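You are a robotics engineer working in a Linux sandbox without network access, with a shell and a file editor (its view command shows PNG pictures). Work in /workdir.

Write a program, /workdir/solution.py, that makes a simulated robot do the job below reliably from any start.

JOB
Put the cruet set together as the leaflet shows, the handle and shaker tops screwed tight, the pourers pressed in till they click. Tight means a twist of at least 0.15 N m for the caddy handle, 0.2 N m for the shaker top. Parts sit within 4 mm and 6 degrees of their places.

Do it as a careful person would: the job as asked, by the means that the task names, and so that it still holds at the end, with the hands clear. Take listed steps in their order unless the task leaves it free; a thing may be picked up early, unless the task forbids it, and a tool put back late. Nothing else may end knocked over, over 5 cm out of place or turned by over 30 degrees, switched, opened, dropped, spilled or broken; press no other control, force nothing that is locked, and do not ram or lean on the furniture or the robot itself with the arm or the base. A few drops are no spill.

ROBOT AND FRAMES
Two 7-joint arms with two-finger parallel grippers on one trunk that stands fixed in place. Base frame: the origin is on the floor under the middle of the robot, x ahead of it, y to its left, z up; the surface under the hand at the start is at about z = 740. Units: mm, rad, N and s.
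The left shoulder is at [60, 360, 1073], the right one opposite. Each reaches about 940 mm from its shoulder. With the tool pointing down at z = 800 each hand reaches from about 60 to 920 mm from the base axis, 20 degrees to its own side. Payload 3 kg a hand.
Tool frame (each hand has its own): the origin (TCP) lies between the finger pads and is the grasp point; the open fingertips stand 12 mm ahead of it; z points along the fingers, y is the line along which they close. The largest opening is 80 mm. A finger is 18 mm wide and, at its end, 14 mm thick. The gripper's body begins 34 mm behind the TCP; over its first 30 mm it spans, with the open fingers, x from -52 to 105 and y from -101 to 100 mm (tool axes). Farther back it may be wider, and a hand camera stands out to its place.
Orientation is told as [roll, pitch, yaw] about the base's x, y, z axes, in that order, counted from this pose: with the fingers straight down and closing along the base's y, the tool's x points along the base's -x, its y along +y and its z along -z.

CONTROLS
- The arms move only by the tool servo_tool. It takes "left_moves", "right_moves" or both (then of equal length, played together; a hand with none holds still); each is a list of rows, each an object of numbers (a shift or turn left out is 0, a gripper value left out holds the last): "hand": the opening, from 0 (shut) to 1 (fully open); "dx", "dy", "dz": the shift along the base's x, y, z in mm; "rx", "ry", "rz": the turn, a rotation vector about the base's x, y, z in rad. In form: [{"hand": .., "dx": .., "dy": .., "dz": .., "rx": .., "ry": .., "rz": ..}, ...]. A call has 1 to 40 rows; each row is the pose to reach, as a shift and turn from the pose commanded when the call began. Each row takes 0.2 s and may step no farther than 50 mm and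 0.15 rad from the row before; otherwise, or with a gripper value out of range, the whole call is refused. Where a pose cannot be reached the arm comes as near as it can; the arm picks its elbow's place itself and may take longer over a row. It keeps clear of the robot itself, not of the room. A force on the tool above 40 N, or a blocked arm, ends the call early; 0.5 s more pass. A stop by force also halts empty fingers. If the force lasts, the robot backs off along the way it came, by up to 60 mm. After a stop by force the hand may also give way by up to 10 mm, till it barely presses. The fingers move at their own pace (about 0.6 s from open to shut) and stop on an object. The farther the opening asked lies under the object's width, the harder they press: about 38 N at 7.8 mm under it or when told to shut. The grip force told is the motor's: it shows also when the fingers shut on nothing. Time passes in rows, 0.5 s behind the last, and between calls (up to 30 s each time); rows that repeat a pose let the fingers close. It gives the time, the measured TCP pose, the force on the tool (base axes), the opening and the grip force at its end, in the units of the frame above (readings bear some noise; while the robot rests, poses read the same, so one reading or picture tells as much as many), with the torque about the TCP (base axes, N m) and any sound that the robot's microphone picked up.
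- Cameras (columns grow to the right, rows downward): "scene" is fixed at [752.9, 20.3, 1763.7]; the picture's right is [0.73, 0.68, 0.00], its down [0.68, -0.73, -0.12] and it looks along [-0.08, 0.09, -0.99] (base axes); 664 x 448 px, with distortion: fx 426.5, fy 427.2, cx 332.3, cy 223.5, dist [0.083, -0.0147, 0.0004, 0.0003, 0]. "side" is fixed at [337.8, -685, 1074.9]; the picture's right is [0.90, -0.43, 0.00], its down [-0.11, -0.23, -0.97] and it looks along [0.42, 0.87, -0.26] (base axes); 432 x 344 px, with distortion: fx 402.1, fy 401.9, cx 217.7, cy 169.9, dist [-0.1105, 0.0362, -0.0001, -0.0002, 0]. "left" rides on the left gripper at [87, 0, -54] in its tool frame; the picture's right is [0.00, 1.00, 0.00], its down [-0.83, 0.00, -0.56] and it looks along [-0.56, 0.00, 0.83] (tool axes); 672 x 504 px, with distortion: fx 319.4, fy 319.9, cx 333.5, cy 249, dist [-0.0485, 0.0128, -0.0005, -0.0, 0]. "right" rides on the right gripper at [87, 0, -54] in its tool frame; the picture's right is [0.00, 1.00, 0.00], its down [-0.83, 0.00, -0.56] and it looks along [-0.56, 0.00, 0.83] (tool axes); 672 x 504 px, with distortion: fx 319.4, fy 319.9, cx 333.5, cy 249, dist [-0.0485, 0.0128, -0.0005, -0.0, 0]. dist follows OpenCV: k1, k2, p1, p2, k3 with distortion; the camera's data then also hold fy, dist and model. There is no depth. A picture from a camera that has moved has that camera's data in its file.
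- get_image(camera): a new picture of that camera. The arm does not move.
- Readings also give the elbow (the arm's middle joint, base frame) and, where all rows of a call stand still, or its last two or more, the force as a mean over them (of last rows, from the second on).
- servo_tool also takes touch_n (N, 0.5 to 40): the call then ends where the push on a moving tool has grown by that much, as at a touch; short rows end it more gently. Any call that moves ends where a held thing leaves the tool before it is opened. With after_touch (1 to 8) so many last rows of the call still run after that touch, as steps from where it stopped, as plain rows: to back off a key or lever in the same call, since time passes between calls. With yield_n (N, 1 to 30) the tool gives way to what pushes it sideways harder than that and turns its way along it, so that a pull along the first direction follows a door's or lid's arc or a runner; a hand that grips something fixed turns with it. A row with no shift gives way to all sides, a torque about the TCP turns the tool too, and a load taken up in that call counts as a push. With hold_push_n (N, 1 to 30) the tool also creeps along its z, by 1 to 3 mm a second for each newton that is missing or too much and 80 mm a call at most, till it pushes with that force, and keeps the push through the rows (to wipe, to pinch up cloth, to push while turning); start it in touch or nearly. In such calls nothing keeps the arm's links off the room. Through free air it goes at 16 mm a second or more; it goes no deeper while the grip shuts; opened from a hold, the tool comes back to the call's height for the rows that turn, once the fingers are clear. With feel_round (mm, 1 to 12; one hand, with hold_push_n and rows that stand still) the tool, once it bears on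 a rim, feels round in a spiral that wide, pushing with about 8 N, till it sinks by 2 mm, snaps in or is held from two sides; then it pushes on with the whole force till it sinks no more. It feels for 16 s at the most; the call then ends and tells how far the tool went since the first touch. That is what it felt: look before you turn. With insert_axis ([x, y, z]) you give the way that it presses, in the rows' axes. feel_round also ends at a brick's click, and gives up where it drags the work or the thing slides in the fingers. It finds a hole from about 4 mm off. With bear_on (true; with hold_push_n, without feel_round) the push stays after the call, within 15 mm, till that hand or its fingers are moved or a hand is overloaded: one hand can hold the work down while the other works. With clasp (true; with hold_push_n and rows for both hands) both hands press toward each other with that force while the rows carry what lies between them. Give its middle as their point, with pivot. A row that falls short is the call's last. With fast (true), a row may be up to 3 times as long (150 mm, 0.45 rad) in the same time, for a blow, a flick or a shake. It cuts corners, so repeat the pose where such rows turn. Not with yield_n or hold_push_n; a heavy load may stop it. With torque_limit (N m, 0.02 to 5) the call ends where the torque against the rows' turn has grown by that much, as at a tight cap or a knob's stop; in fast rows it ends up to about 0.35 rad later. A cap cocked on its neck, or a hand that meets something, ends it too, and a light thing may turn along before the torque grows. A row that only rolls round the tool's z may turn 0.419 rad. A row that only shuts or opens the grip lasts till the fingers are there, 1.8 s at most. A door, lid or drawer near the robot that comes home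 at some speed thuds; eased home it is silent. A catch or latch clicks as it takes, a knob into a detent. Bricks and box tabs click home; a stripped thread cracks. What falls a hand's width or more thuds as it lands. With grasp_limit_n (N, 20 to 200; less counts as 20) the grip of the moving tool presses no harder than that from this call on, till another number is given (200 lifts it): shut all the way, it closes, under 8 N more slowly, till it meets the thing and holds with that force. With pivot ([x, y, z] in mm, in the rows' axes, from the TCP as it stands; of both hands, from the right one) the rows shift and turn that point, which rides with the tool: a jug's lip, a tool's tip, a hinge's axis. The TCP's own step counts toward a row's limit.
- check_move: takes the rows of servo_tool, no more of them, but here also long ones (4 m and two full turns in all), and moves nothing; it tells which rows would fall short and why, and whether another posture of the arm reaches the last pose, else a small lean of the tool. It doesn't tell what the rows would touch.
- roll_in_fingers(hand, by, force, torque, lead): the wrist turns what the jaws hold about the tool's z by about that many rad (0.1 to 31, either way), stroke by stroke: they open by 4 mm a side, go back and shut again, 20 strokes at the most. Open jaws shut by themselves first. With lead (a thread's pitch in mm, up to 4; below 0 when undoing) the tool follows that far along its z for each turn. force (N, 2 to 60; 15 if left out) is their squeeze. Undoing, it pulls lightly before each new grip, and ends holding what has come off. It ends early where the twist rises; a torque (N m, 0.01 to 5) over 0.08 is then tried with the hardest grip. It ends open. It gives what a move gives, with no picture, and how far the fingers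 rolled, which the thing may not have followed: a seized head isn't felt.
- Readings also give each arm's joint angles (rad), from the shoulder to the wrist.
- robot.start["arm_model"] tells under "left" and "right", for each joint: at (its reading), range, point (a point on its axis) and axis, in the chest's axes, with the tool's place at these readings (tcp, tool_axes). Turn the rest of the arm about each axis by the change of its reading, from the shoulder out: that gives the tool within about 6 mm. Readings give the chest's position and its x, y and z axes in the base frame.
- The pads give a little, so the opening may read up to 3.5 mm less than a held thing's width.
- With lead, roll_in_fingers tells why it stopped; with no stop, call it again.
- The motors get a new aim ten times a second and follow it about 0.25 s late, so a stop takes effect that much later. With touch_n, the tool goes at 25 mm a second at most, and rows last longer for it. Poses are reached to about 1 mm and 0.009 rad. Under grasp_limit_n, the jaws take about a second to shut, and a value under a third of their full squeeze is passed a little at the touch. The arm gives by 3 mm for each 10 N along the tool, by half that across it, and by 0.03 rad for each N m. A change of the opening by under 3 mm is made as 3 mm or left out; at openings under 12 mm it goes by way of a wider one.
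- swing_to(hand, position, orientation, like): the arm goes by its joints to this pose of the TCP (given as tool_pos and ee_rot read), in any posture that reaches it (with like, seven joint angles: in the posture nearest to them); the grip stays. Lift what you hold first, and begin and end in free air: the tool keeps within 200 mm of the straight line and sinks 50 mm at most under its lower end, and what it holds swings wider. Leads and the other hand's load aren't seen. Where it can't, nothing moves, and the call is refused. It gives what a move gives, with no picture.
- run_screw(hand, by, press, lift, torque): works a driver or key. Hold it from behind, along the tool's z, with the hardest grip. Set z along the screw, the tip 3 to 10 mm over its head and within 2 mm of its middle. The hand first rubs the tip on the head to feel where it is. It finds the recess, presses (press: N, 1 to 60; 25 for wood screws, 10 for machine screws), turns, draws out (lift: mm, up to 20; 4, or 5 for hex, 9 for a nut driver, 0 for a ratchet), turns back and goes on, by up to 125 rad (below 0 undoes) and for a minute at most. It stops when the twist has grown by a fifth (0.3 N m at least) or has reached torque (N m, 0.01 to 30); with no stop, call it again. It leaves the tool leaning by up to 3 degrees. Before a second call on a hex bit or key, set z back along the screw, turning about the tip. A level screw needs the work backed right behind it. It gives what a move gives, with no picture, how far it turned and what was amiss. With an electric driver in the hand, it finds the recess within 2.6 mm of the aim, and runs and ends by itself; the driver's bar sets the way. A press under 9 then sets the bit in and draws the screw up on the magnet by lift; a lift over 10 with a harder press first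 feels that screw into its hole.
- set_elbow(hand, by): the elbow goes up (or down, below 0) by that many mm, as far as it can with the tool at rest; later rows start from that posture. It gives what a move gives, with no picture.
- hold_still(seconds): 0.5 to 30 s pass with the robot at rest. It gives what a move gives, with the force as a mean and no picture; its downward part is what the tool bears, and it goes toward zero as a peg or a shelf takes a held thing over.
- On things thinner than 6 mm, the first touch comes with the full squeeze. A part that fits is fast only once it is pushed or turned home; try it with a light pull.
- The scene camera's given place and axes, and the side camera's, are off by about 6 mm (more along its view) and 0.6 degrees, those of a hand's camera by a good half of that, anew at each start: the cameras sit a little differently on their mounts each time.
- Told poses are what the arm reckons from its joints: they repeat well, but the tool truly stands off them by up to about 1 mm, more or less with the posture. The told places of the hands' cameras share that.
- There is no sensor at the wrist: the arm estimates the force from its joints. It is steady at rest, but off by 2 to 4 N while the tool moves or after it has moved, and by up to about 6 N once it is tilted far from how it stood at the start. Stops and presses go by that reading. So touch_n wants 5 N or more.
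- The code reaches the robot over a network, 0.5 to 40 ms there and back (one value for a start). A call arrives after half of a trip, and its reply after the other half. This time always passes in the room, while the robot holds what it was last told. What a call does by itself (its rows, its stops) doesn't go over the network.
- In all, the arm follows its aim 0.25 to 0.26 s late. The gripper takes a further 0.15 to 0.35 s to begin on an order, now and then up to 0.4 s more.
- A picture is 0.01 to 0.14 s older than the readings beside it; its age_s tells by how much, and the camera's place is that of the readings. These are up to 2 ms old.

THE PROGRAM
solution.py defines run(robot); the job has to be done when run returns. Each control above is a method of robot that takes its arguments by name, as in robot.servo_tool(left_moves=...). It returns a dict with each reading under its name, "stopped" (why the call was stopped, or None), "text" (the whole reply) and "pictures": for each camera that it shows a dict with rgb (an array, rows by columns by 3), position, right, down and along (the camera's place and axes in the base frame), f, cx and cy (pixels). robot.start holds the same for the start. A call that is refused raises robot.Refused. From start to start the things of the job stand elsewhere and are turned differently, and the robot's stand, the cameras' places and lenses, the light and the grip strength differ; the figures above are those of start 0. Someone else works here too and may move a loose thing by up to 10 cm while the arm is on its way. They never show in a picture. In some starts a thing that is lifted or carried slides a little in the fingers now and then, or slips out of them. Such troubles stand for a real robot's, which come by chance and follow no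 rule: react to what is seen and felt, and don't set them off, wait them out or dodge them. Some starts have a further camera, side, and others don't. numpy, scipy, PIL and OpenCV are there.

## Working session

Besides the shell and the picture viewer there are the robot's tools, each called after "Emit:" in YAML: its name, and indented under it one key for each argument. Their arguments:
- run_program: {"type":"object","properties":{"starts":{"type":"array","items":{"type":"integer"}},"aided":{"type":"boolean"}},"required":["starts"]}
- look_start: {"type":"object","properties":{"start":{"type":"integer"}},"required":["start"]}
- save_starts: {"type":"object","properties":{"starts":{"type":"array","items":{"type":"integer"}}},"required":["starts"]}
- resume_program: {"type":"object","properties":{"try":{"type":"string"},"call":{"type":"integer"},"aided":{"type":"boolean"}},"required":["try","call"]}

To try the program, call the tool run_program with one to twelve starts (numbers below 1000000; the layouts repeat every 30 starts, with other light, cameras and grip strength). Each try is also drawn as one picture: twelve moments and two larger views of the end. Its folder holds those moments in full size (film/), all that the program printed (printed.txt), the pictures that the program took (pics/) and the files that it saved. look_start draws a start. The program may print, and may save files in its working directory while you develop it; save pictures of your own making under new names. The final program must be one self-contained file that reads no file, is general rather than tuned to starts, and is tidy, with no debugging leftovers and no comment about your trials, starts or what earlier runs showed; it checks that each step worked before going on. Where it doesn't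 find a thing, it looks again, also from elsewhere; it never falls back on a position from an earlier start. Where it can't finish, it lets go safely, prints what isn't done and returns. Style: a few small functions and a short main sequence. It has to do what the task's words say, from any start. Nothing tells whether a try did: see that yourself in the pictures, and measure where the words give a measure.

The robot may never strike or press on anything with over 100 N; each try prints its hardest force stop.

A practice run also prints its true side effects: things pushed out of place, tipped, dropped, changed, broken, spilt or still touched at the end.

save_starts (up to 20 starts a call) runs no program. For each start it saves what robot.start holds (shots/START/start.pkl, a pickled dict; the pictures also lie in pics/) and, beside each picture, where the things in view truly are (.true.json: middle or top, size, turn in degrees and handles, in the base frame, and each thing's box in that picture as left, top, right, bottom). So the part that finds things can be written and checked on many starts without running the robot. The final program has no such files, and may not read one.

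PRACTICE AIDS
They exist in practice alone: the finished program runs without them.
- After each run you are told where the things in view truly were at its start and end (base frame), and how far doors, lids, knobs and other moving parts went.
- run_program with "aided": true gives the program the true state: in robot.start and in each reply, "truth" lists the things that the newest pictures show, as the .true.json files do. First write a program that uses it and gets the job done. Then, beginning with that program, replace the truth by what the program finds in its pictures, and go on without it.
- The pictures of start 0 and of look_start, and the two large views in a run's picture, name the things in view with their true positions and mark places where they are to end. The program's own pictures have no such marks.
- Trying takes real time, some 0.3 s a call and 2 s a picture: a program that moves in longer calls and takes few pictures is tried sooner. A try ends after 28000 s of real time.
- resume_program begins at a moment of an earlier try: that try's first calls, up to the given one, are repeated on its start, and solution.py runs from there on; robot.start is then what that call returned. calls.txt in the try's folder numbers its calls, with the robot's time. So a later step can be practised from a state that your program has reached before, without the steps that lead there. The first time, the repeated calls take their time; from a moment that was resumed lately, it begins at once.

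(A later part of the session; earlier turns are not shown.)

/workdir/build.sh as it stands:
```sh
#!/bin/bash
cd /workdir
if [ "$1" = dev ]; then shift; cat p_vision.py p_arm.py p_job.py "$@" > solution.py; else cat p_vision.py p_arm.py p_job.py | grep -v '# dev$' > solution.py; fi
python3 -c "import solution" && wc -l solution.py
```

Emit:
run_program:
  starts: [120,122,124,126,128,131,133,134,135,140,141,142]

```text
start 120: the program ran to its end; ended at 1444 s after 906 calls; force stops 0; side effects: none; picture: runs/027_start120/film.png
truly, at the start (base frame, mm): caddy base middle [659.0, 102.0, 774.0], turned 106.0 degrees; gallery plate middle [661.0, 377.0, 759.0], turned -83.0 degrees; oil bottle middle [778.0, -139.0, 806.0], turned 88.0 degrees; vinegar bottle middle [774.0, -239.0, 806.0], turned 88.0 degrees; shaker jar middle [703.0, -137.0, 790.0], turned 88.0 degrees; shaker jar middle [699.0, -236.0, 790.0], turned 88.0 degrees; caddy handle middle [779.0, 284.0, 804.0], turned 97.0 degrees; pourer middle [763.0, 435.0, 775.0], turned 97.0 degrees; pourer middle [771.0, 360.0, 775.0], turned 97.0 degrees; shaker top middle [632.0, -134.0, 754.0], turned 88.0 degrees; shaker top middle [628.0, -234.0, 754.0], turned 88.0 degrees; grey caddy tray middle [688.0, 355.0, 750.0], turned -83.0 degrees; grey bottle tray middle [703.0, -187.0, 747.0], turned -92.0 degrees; tea towel middle [840.0, -449.0, 763.0], its own corners [[973.0, -362.0, 762.0], [956.0, -446.0, 741.0], [743.0, -486.0, 741.0], [863.0, -422.0, 785.0]], 24% lying open
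truly, at the end (base frame, mm): caddy base middle [395.0, 93.0, 774.0], turned 127.0 degrees; gallery plate middle [396.0, 93.0, 794.0], turned -53.0 degrees; oil bottle middle [403.0, 148.0, 817.0], turned 134.0 degrees; vinegar bottle middle [387.0, 38.0, 817.0], turned -38.0 degrees; shaker jar middle [450.0, 86.0, 801.0], turned 9.0 degrees; shaker jar middle [341.0, 102.0, 801.0], turned -161.0 degrees; caddy handle middle [395.0, 93.0, 857.0], turned 104.0 degrees; pourer middle [387.0, 38.0, 892.0], turned 131.0 degrees; pourer middle [403.0, 148.0, 892.0], turned 155.0 degrees; shaker top middle [450.0, 86.0, 844.0], turned -170.0 degrees; shaker top middle [341.0, 102.0, 844.0], turned 19.0 degrees; grey caddy tray middle [688.0, 355.0, 750.0], turned -83.0 degrees
The cruet set is assembled.

start 122: the program ran to its end; ended at 1371 s after 875 calls; force stops 0; side effects: none; picture: runs/027_start122/film.png
truly, at the start (base frame, mm): caddy base middle [692.0, -34.0, 774.0], turned -3.0 degrees; gallery plate middle [696.0, 220.0, 759.0], turned -75.0 degrees; oil bottle middle [809.0, -216.0, 806.0], turned 85.0 degrees; vinegar bottle middle [800.0, -316.0, 806.0], turned 85.0 degrees; shaker jar middle [734.0, -210.0, 790.0], turned 85.0 degrees; shaker jar middle [725.0, -309.0, 790.0], turned 85.0 degrees; caddy handle middle [826.0, 143.0, 804.0], turned 105.0 degrees; pourer middle [789.0, 290.0, 775.0], turned 105.0 degrees; pourer middle [808.0, 218.0, 775.0], turned 105.0 degrees; shaker top middle [663.0, -204.0, 754.0], turned 85.0 degrees; shaker top middle [655.0, -303.0, 754.0], turned 85.0 degrees; grey caddy tray middle [726.0, 202.0, 750.0], turned -75.0 degrees; grey bottle tray middle [732.0, -260.0, 747.0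], turned -95.0 degrees
truly, at the end (base frame, mm): caddy base middle [481.0, -2.0, 774.0], turned -57.0 degrees; gallery plate middle [481.0, -2.0, 794.0], turned -57.0 degrees; oil bottle middle [492.0, 52.0, 817.0], turned 131.0 degrees; vinegar bottle middle [469.0, -56.0, 817.0], turned -53.0 degrees; shaker jar middle [535.0, -13.0, 801.0], turned 37.0 degrees; shaker jar middle [426.0, 10.0, 801.0], turned -141.0 degrees; caddy handle middle [481.0, -2.0, 857.0], turned 114.0 degrees; pourer middle [469.0, -56.0, 892.0], turned 139.0 degrees; pourer middle [492.0, 52.0, 892.0], turned 140.0 degrees; shaker top middle [535.0, -13.0, 844.0], turned -144.0 degrees; shaker top middle [426.0, 10.0, 844.0], turned 39.0 degrees
The cruet set is assembled.

start 124: the program ran to its end; ended at 1605 s after 1008 calls; force stops 0; side effects: none; picture: runs/027_start124/film.png
truly, at the start (base frame, mm): caddy base middle [643.0, 60.0, 774.0], turned -40.0 degrees; gallery plate middle [647.0, 362.0, 759.0], turned -75.0 degrees; oil bottle middle [750.0, -142.0, 806.0], turned 90.0 degrees; vinegar bottle middle [751.0, -242.0, 806.0], turned 90.0 degrees; shaker jar middle [675.0, -142.0, 790.0], turned 90.0 degrees; shaker jar middle [676.0, -242.0, 790.0], turned 90.0 degrees; caddy handle middle [777.0, 286.0, 804.0], turned 105.0 degrees; pourer middle [740.0, 433.0, 775.0], turned 105.0 degrees; pourer middle [759.0, 361.0, 775.0], turned 105.0 degrees; shaker top middle [604.0, -143.0, 754.0], turned 90.0 degrees; shaker top middle [605.0, -243.0, 754.0], turned 90.0 degrees; grey bottle tray middle [678.0, -192.0, 747.0], turned -90.0 degrees; grey caddy tray middle [677.0, 344.0, 750.0], turned -75.0 degrees
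truly, at the end (base frame, mm): caddy base middle [431.0, 88.0, 774.0], turned -51.0 degrees; gallery plate middle [431.0, 88.0, 794.0], turned -51.0 degrees; oil bottle middle [436.0, 143.0, 817.0], turned 138.0 degrees; vinegar bottle middle [426.0, 33.0, 817.0], turned -36.0 degrees; shaker jar middle [485.0, 83.0, 801.0], turned 39.0 degrees; shaker jar middle [376.0, 95.0, 801.0], turned -126.0 degrees; caddy handle middle [431.0, 88.0, 857.0], turned 118.0 degrees; pourer middle [426.0, 33.0, 892.0], turned 137.0 degrees; pourer middle [436.0, 143.0, 892.0], turned 153.0 degrees; shaker top middle [485.0, 83.0, 844.0], turned -141.0 degrees; shaker top middle [376.0, 95.0, 844.0], turned 11.0 degrees; grey caddy tray middle [677.0, 344.0, 750.0], turned -75.0 degrees
Trouble: the gallery plate slipped in the fingers
Trouble: the gallery plate slipped in the fingers
Trouble: the gallery plate slipped in the fingers
Trouble: the gallery plate slipped in the fingers
Trouble: the top of the second jar is not where it was
The cruet set is assembled.

start 126: the program ran to its end; ended at 1360 s after 879 calls; force stops 0; side effects: none; picture: runs/027_start126/film.png
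truly, at the start (base frame, mm): caddy base middle [732.0, -46.0, 774.0], turned 1.0 degrees; gallery plate middle [710.0, 240.0, 759.0], turned -90.0 degrees; oil bottle middle [805.0, -217.0, 806.0], turned 93.0 degrees; vinegar bottle middle [811.0, -317.0, 806.0], turned 93.0 degrees; shaker jar middle [730.0, -221.0, 790.0], turned 93.0 degrees; shaker jar middle [736.0, -321.0, 790.0], turned 93.0 degrees; caddy handle middle [817.0, 133.0, 804.0], turned 90.0 degrees; pourer middle [818.0, 285.0, 775.0], turned 90.0 degrees; pourer middle [818.0, 210.0, 775.0], turned 90.0 degrees; shaker top middle [659.0, -225.0, 754.0], turned 93.0 degrees; shaker top middle [665.0, -325.0, 754.0], turned 93.0 degrees; grey bottle tray middle [735.0, -271.0, 747.0], turned -87.0 degrees; grey caddy tray middle [735.0, 215.0, 750.0], turned -90.0 degrees
truly, at the end (base frame, mm): caddy base middle [487.0, -11.0, 774.0], turned -49.0 degrees; gallery plate middle [486.0, -11.0, 794.0], turned -49.0 degrees; oil bottle middle [489.0, 44.0, 817.0], turned 151.0 degrees; vinegar bottle middle [482.0, -66.0, 817.0], turned 36.0 degrees; shaker jar middle [541.0, -15.0, 801.0], turned 42.0 degrees; shaker jar middle [430.0, -7.0, 801.0], turned -165.0 degrees; caddy handle middle [487.0, -11.0, 857.0], turned 100.0 degrees; pourer middle [482.0, -66.0, 892.0], turned 125.0 degrees; pourer middle [489.0, 44.0, 892.0], turned 102.0 degrees; shaker top middle [541.0, -15.0, 844.0], turned -137.0 degrees; shaker top middle [430.0, -7.0, 844.0], turned 15.0 degrees
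The cruet set is assembled.

start 128: the program ran to its end; ended at 1378 s after 877 calls; force stops 1, the hardest at 40 N; side effects: none; picture: runs/027_start128/film.png
truly, at the start (base frame, mm): caddy base middle [643.0, 45.0, 774.0], turned 25.0 degrees; gallery plate middle [613.0, 311.0, 759.0], turned -92.0 degrees; oil bottle middle [729.0, -159.0, 806.0], turned 90.0 degrees; vinegar bottle middle [728.0, -259.0, 806.0], turned 90.0 degrees; shaker jar middle [654.0, -159.0, 790.0], turned 90.0 degrees; shaker jar middle [653.0, -259.0, 790.0], turned 90.0 degrees; caddy handle middle [716.0, 200.0, 804.0], turned 88.0 degrees; pourer middle [723.0, 352.0, 775.0], turned 88.0 degrees; pourer middle [720.0, 277.0, 775.0], turned 88.0 degrees; shaker top middle [583.0, -159.0, 754.0], turned 90.0 degrees; shaker top middle [582.0, -259.0, 754.0], turned 90.0 degrees; grey caddy tray middle [637.0, 285.0, 750.0], turned -92.0 degrees; cruet leaflet middle [882.0, 150.0, 873.0], turned -90.0 degrees; grey bottle tray middle [656.0, -209.0, 747.0], turned -90.0 degrees; tea towel middle [790.0, -499.0, 763.0], its own corners [[923.0, -412.0, 762.0], [906.0, -496.0, 741.0], [693.0, -536.0, 741.0], [813.0, -472.0, 785.0]], 24% lying open
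truly, at the end (base frame, mm): caddy base middle [420.0, 59.0, 774.0], turned 36.0 degrees; gallery plate middle [420.0, 58.0, 794.0], turned -54.0 degrees; oil bottle middle [429.0, 113.0, 817.0], turned 136.0 degrees; vinegar bottle middle [411.0, 3.0, 817.0], turned -40.0 degrees; shaker jar middle [474.0, 50.0, 801.0], turned 38.0 degrees; shaker jar middle [365.0, 68.0, 801.0], turned 178.0 degrees; caddy handle middle [420.0, 59.0, 857.0], turned 61.0 degrees; pourer middle [411.0, 3.0, 892.0], turned 119.0 degrees; pourer middle [429.0, 113.0, 892.0], turned 99.0 degrees; shaker top middle [474.0, 50.0, 844.0], turned -156.0 degrees; shaker top middle [365.0, 68.0, 844.0], turned 10.0 degrees; grey caddy tray middle [637.0, 285.0, 750.0], turned -92.0 degrees
The cruet set is assembled.

start 131: the program ran to its end; ended at 1709 s after 1042 calls; force stops 0; side effects: none; picture: runs/027_start131/film.png
truly, at the start (base frame, mm): caddy base middle [718.0, 99.0, 774.0], turned 171.0 degrees; gallery plate middle [746.0, 433.0, 759.0], turned -86.0 degrees; oil bottle middle [852.0, -74.0, 806.0], turned 98.0 degrees; vinegar bottle middle [867.0, -172.0, 806.0], turned 98.0 degrees; shaker jar middle [778.0, -84.0, 790.0], turned 98.0 degrees; shaker jar middle [792.0, -183.0, 790.0], turned 98.0 degrees; caddy handle middle [860.0, 333.0, 804.0], turned 94.0 degrees; pourer middle [851.0, 484.0, 775.0], turned 94.0 degrees; pourer middle [856.0, 410.0, 775.0], turned 94.0 degrees; shaker top middle [708.0, -95.0, 754.0], turned 98.0 degrees; shaker top middle [722.0, -194.0, 754.0], turned 98.0 degrees; grey bottle tray middle [787.0, -134.0, 747.0], turned -82.0 degrees; grey caddy tray middle [773.0, 409.0, 750.0], turned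 -86.0 degrees
truly, at the end (base frame, mm): caddy base middle [527.0, 160.0, 774.0], turned 148.0 degrees; gallery plate middle [527.0, 160.0, 794.0], turned -32.0 degrees; oil bottle middle [515.0, 214.0, 817.0], turned 140.0 degrees; vinegar bottle middle [540.0, 105.0, 817.0], turned 156.0 degrees; shaker jar middle [581.0, 173.0, 801.0], turned 67.0 degrees; shaker jar middle [474.0, 148.0, 801.0], turned -109.0 degrees; caddy handle middle [527.0, 160.0, 857.0], turned 145.0 degrees; pourer middle [540.0, 105.0, 892.0], turned 63.0 degrees; pourer middle [515.0, 214.0, 892.0], turned 51.0 degrees; shaker top middle [581.0, 173.0, 844.0], turned -113.0 degrees; shaker top middle [474.0, 148.0, 844.0], turned 71.0 degrees
Trouble: the right hand fell short
Trouble: the oil bottle slipped in the fingers
Trouble: the pourer of the oil bottle is not where it was
Trouble: the pourer of the oil bottle is not where it was
Trouble: the pourer of the vinegar bottle is not where it was
The cruet set is assembled.

start 133: the program ran to its end; ended at 1474 s after 918 calls; force stops 0; side effects: none; picture: runs/027_start133/film.png
truly, at the start (base frame, mm): caddy base middle [575.0, 9.0, 774.0], turned 33.0 degrees; gallery plate middle [600.0, 293.0, 759.0], turned -83.0 degrees; oil bottle middle [726.0, -181.0, 806.0], turned 90.0 degrees; vinegar bottle middle [725.0, -281.0, 806.0], turned 90.0 degrees; shaker jar middle [651.0, -181.0, 790.0], turned 90.0 degrees; shaker jar middle [650.0, -281.0, 790.0], turned 90.0 degrees; caddy handle middle [718.0, 199.0, 804.0], turned 97.0 degrees; pourer middle [702.0, 350.0, 775.0], turned 97.0 degrees; pourer middle [710.0, 275.0, 775.0], turned 97.0 degrees; shaker top middle [580.0, -180.0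, 754.0], turned 90.0 degrees; shaker top middle [579.0, -280.0, 754.0], turned 90.0 degrees; grey caddy tray middle [627.0, 271.0, 750.0], turned -83.0 degrees; grey bottle tray middle [653.0, -231.0, 747.0], turned -90.0 degrees; cruet leaflet middle [919.0, 40.0, 873.0], turned -91.0 degrees; tea towel middle [790.0, -499.0, 763.0], its own corners [[923.0, -412.0, 762.0], [906.0, -496.0, 741.0], [693.0, -536.0, 741.0], [814.0, -472.0, 785.0]], 24% lying open
truly, at the end (base frame, mm): caddy base middle [402.0, 44.0, 774.0], turned 73.0 degrees; gallery plate middle [402.0, 44.0, 794.0], turned -17.0 degrees; oil bottle middle [376.0, 92.0, 817.0], turned 171.0 degrees; vinegar bottle middle [427.0, -5.0, 817.0], turned 55.0 degrees; shaker jar middle [451.0, 71.0, 801.0], turned 49.0 degrees; shaker jar middle [353.0, 18.0, 801.0], turned -115.0 degrees; caddy handle middle [402.0, 44.0, 857.0], turned 131.0 degrees; pourer middle [427.0, -5.0, 892.0], turned 86.0 degrees; pourer middle [376.0, 92.0, 892.0], turned 108.0 degrees; shaker top middle [451.0, 71.0, 844.0], turned -132.0 degrees; shaker top middle [353.0, 18.0, 844.0], turned -94.0 degrees; grey caddy tray middle [627.0, 271.0, 750.0], turned -83.0 degrees; grey bottle tray middle [653.0, -231.0, 747.0], turned -90.0 degrees
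Trouble: the right hand fell short
The cruet set is assembled.

start 134: the program ran to its end; ended at 1381 s after 878 calls; force stops 0; side effects: none; picture: runs/027_start134/film.png
truly, at the start (base frame, mm): caddy base middle [789.0, -29.0, 774.0], turned 171.0 degrees; gallery plate middle [708.0, 261.0, 759.0], turned -84.0 degrees; oil bottle middle [808.0, -212.0, 806.0], turned 97.0 degrees; vinegar bottle middle [821.0, -311.0, 806.0], turned 97.0 degrees; shaker jar middle [734.0, -221.0, 790.0], turned 97.0 degrees; shaker jar middle [746.0, -320.0, 790.0], turned 97.0 degrees; caddy handle middle [825.0, 166.0, 804.0], turned 96.0 degrees; pourer middle [810.0, 317.0, 775.0], turned 96.0 degrees; pourer middle [818.0, 243.0, 775.0], turned 96.0 degrees; shaker top middle [663.0, -230.0, 754.0], turned 97.0 degrees; shaker top middle [676.0, -329.0, 754.0], turned 97.0 degrees; grey caddy tray middle [735.0, 239.0, 750.0], turned -84.0 degrees
truly, at the end (base frame, mm): caddy base middle [488.0, 0.0, 774.0], turned 133.0 degrees; gallery plate middle [488.0, 0.0, 794.0], turned -47.0 degrees; oil bottle middle [489.0, 56.0, 817.0], turned 155.0 degrees; vinegar bottle middle [486.0, -55.0, 817.0], turned 41.0 degrees; shaker jar middle [543.0, -1.0, 801.0], turned 41.0 degrees; shaker jar middle [432.0, 4.0, 801.0], turned -136.0 degrees; caddy handle middle [488.0, 0.0, 857.0], turned 122.0 degrees; pourer middle [486.0, -55.0, 892.0], turned 132.0 degrees; pourer middle [489.0, 56.0, 892.0], turned 155.0 degrees; shaker top middle [543.0, -1.0, 844.0], turned -139.0 degrees; shaker top middle [432.0, 4.0, 844.0], turned 50.0 degrees
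The cruet set is assembled.

start 135: the program ran to its end; ended at 1367 s after 872 calls; force stops 0; side effects: none; picture: runs/027_start135/film.png
truly, at the start (base frame, mm): caddy base middle [662.0, -17.0, 774.0], turned 98.0 degrees; gallery plate middle [710.0, 265.0, 759.0], turned -86.0 degrees; oil bottle middle [826.0, -209.0, 806.0], turned 91.0 degrees; vinegar bottle middle [828.0, -309.0, 806.0], turned 91.0 degrees; shaker jar middle [751.0, -211.0, 790.0], turned 91.0 degrees; shaker jar middle [753.0, -311.0, 790.0], turned 91.0 degrees; caddy handle middle [824.0, 165.0, 804.0], turned 94.0 degrees; pourer middle [815.0, 317.0, 775.0], turned 94.0 degrees; pourer middle [820.0, 242.0, 775.0], turned 94.0 degrees; shaker top middle [680.0, -212.0, 754.0], turned 91.0 degrees; shaker top middle [682.0, -312.0, 754.0], turned 91.0 degrees; grey bottle tray middle [754.0, -261.0, 747.0], turned -89.0 degrees; grey caddy tray middle [736.0, 242.0, 750.0], turned -86.0 degrees; tea towel middle [890.0, -549.0, 763.0], its own corners [[1023.0, -462.0, 762.0], [1006.0, -546.0, 741.0], [793.0, -586.0, 741.0], [914.0, -522.0, 785.0]], 24% lying open
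truly, at the end (base frame, mm): caddy base middle [512.0, 5.0, 774.0], turned 128.0 degrees; gallery plate middle [511.0, 5.0, 794.0], turned -52.0 degrees; oil bottle middle [518.0, 60.0, 817.0], turned 151.0 degrees; vinegar bottle middle [505.0, -50.0, 817.0], turned 34.0 degrees; shaker jar middle [566.0, 0.0, 801.0], turned 37.0 degrees; shaker jar middle [456.0, 13.0, 801.0], turned -142.0 degrees; caddy handle middle [512.0, 5.0, 857.0], turned 106.0 degrees; pourer middle [505.0, -50.0, 892.0], turned 135.0 degrees; pourer middle [518.0, 60.0, 892.0], turned 156.0 degrees; shaker top middle [566.0, 0.0, 844.0], turned -142.0 degrees; shaker top middle [456.0, 13.0, 844.0], turned 46.0 degrees
The cruet set is assembled.

start 140: the program ran to its end; ended at 1401 s after 894 calls; force stops 0; side effects: none; picture: runs/027_start140/film.png
truly, at the start (base frame, mm): caddy base middle [669.0, 89.0, 774.0], turned 166.0 degrees; gallery plate middle [703.0, 374.0, 759.0], turned -85.0 degrees; oil bottle middle [808.0, -105.0, 806.0], turned 90.0 degrees; vinegar bottle middle [808.0, -205.0, 806.0], turned 90.0 degrees; shaker jar middle [733.0, -105.0, 790.0], turned 90.0 degrees; shaker jar middle [733.0, -205.0, 790.0], turned 90.0 degrees; caddy handle middle [819.0, 276.0, 804.0], turned 95.0 degrees; pourer middle [807.0, 428.0, 775.0], turned 95.0 degrees; pourer middle [814.0, 353.0, 775.0], turned 95.0 degrees; shaker top middle [662.0, -105.0, 754.0], turned 90.0 degrees; shaker top middle [662.0, -205.0, 754.0], turned 90.0 degrees; grey bottle tray middle [735.0, -155.0, 747.0], turned -90.0 degrees; grey caddy tray middle [730.0, 351.0, 750.0], turned -85.0 degrees
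truly, at the end (base frame, mm): caddy base middle [484.0, 120.0, 774.0], turned 151.0 degrees; gallery plate middle [484.0, 120.0, 794.0], turned -29.0 degrees; oil bottle middle [468.0, 173.0, 817.0], turned 171.0 degrees; vinegar bottle middle [500.0, 67.0, 817.0], turned 44.0 degrees; shaker jar middle [536.0, 137.0, 801.0], turned 5.0 degrees; shaker jar middle [431.0, 105.0, 801.0], turned -146.0 degrees; caddy handle middle [484.0, 120.0, 857.0], turned 131.0 degrees; pourer middle [500.0, 67.0, 892.0], turned 76.0 degrees; pourer middle [468.0, 173.0, 892.0], turned 97.0 degrees; shaker top middle [536.0, 137.0, 844.0], turned -175.0 degrees; shaker top middle [431.0, 105.0, 844.0], turned 39.0 degrees
The cruet set is assembled.

start 141: the program ran to its end; ended at 1389 s after 877 calls; force stops 1, the hardest at 40 N; side effects: none; picture: runs/027_start141/film.png
truly, at the start (base frame, mm): caddy base middle [756.0, 79.0, 774.0], turned -78.0 degrees; gallery plate middle [698.0, 354.0, 759.0], turned -86.0 degrees; oil bottle middle [801.0, -111.0, 806.0], turned 91.0 degrees; vinegar bottle middle [804.0, -211.0, 806.0], turned 91.0 degrees; shaker jar middle [726.0, -113.0, 790.0], turned 91.0 degrees; shaker jar middle [729.0, -213.0, 790.0], turned 91.0 degrees; caddy handle middle [812.0, 254.0, 804.0], turned 94.0 degrees; pourer middle [803.0, 406.0, 775.0], turned 94.0 degrees; pourer middle [808.0, 331.0, 775.0], turned 94.0 degrees; shaker top middle [655.0, -115.0, 754.0], turned 91.0 degrees; shaker top middle [658.0, -215.0, 754.0], turned 91.0 degrees; grey bottle tray middle [729.0, -163.0, 747.0], turned -89.0 degrees; grey caddy tray middle [725.0, 331.0, 750.0], turned -86.0 degrees
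truly, at the end (base frame, mm): caddy base middle [487.0, 107.0, 774.0], turned -58.0 degrees; gallery plate middle [487.0, 107.0, 794.0], turned -59.0 degrees; oil bottle middle [500.0, 160.0, 817.0], turned 138.0 degrees; vinegar bottle middle [475.0, 54.0, 817.0], turned -34.0 degrees; shaker jar middle [541.0, 96.0, 801.0], turned 5.0 degrees; shaker jar middle [433.0, 121.0, 801.0], turned -149.0 degrees; caddy handle middle [487.0, 107.0, 857.0], turned 108.0 degrees; pourer middle [475.0, 54.0, 892.0], turned 133.0 degrees; pourer middle [500.0, 160.0, 892.0], turned 144.0 degrees; shaker top middle [541.0, 96.0, 844.0], turned -174.0 degrees; shaker top middle [433.0, 121.0, 844.0], turned 37.0 degrees
The cruet set is assembled.

start 142: the program ran to its end; ended at 1404 s after 884 calls; force stops 0; side effects: none; picture: runs/027_start142/film.png
truly, at the start (base frame, mm): caddy base middle [707.0, -26.0, 774.0], turned -140.0 degrees; gallery plate middle [662.0, 282.0, 759.0], turned -87.0 degrees; oil bottle middle [763.0, -234.0, 806.0], turned 95.0 degrees; vinegar bottle middle [772.0, -334.0, 806.0], turned 95.0 degrees; shaker jar middle [688.0, -241.0, 790.0], turned 95.0 degrees; shaker jar middle [698.0, -341.0, 790.0], turned 95.0 degrees; caddy handle middle [774.0, 180.0, 804.0], turned 93.0 degrees; pourer middle [767.0, 332.0, 775.0], turned 93.0 degrees; pourer middle [771.0, 257.0, 775.0], turned 93.0 degrees; shaker top middle [618.0, -248.0, 754.0], turned 95.0 degrees; shaker top middle [627.0, -348.0, 754.0], turned 95.0 degrees; grey caddy tray middle [688.0, 258.0, 750.0], turned -87.0 degrees; grey bottle tray middle [695.0, -291.0, 747.0], turned -85.0 degrees
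truly, at the end (base frame, mm): caddy base middle [444.0, 6.0, 774.0], turned -132.0 degrees; gallery plate middle [444.0, 6.0, 794.0], turned -42.0 degrees; oil bottle middle [442.0, 61.0, 817.0], turned 153.0 degrees; vinegar bottle middle [446.0, -49.0, 817.0], turned 39.0 degrees; shaker jar middle [500.0, 9.0, 801.0], turned 62.0 degrees; shaker jar middle [388.0, 3.0, 801.0], turned -128.0 degrees; caddy handle middle [444.0, 6.0, 857.0], turned 120.0 degrees; pourer middle [446.0, -49.0, 892.0], turned 63.0 degrees; pourer middle [442.0, 61.0, 892.0], turned 86.0 degrees; shaker top middle [500.0, 9.0, 844.0], turned -119.0 degrees; shaker top middle [388.0, 3.0, 844.0], turned 56.0 degrees; grey bottle tray middle [695.0, -291.0, 747.0], turned -85.0 degrees
The cruet set is assembled.
```

```bash
cd /workdir
cat runs/027_start124/pics/003_right.json | head -40; ls runs/027_start124/pics | sed -n 30,140p | grep png | tr '\n' ' '
```

```text
{"position": [431.4, -111.2, 1133.4], "right": [-0.5601, 0.8285, 0.0043], "down": [0.6857, 0.4607, 0.5635], "along": [0.4648, 0.3185, -0.8261], "f": 319.4, "cx": 333.5, "cy": 249.0, "fy": 319.9, "dist": [-0.0485, 0.0128, -0.0005, -0.0, 0], "model": "radial", "age_s": 0.026}031_right.png 033_right.png 036_right.png 038_right.png 042_left.png 044_left.png 049_left.png 052_left.png 054_left.png 070_left.png 081_left.png 083_left.png 086_left.png 090_left.png 094_right.png 096_right.png 099_right.png 1003_left.png 1005_left.png 1007_left.png 1009_left.png 1011_left.png 1013_left.png 1017_left.png 1019_left.png 1021_left.png 103_right.png 1055_left.png 1070_left.png 1072_left.png 107_left.png 109_left.png 111_left.png 114_left.png 118_left.png 121_left.png 123_left.png 135_left.png 138_left.png 140_left.png 142_left.png 147_left.png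 149_left.png 152_left.png 165_left.png 167_left.png 169_left.png 172_left.png 176_left.png 179_left.png 181_left.png 194_left.png 196_left.png 198_left.png 201_left.png 205_left.png 
```

View /workdir/runs/027_start124/film.png

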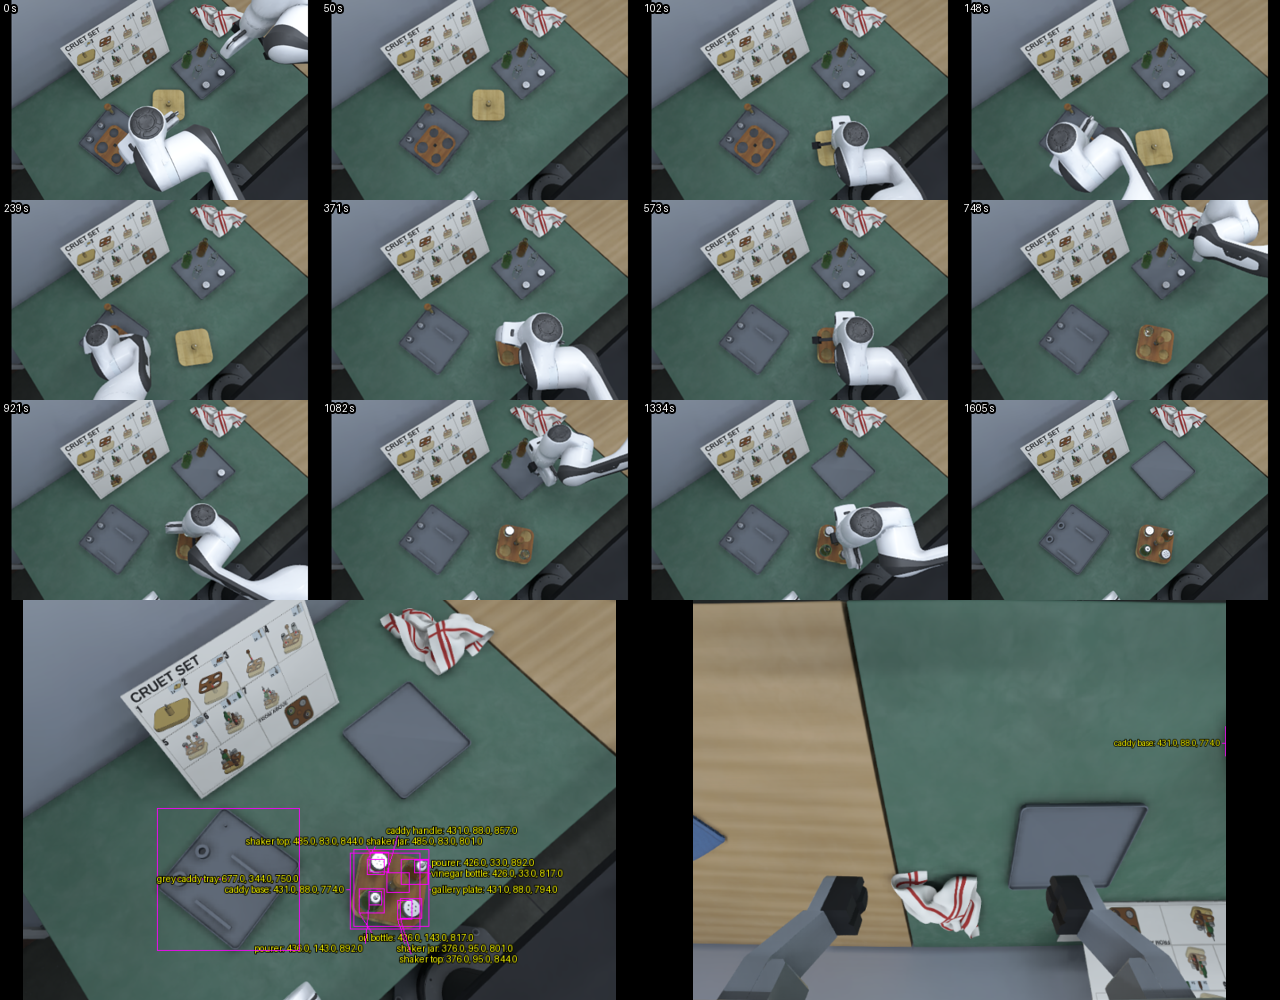

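```bash
cd /workdir && ./build.sh dev hooks.py
```

```text
1049 solution.py
```

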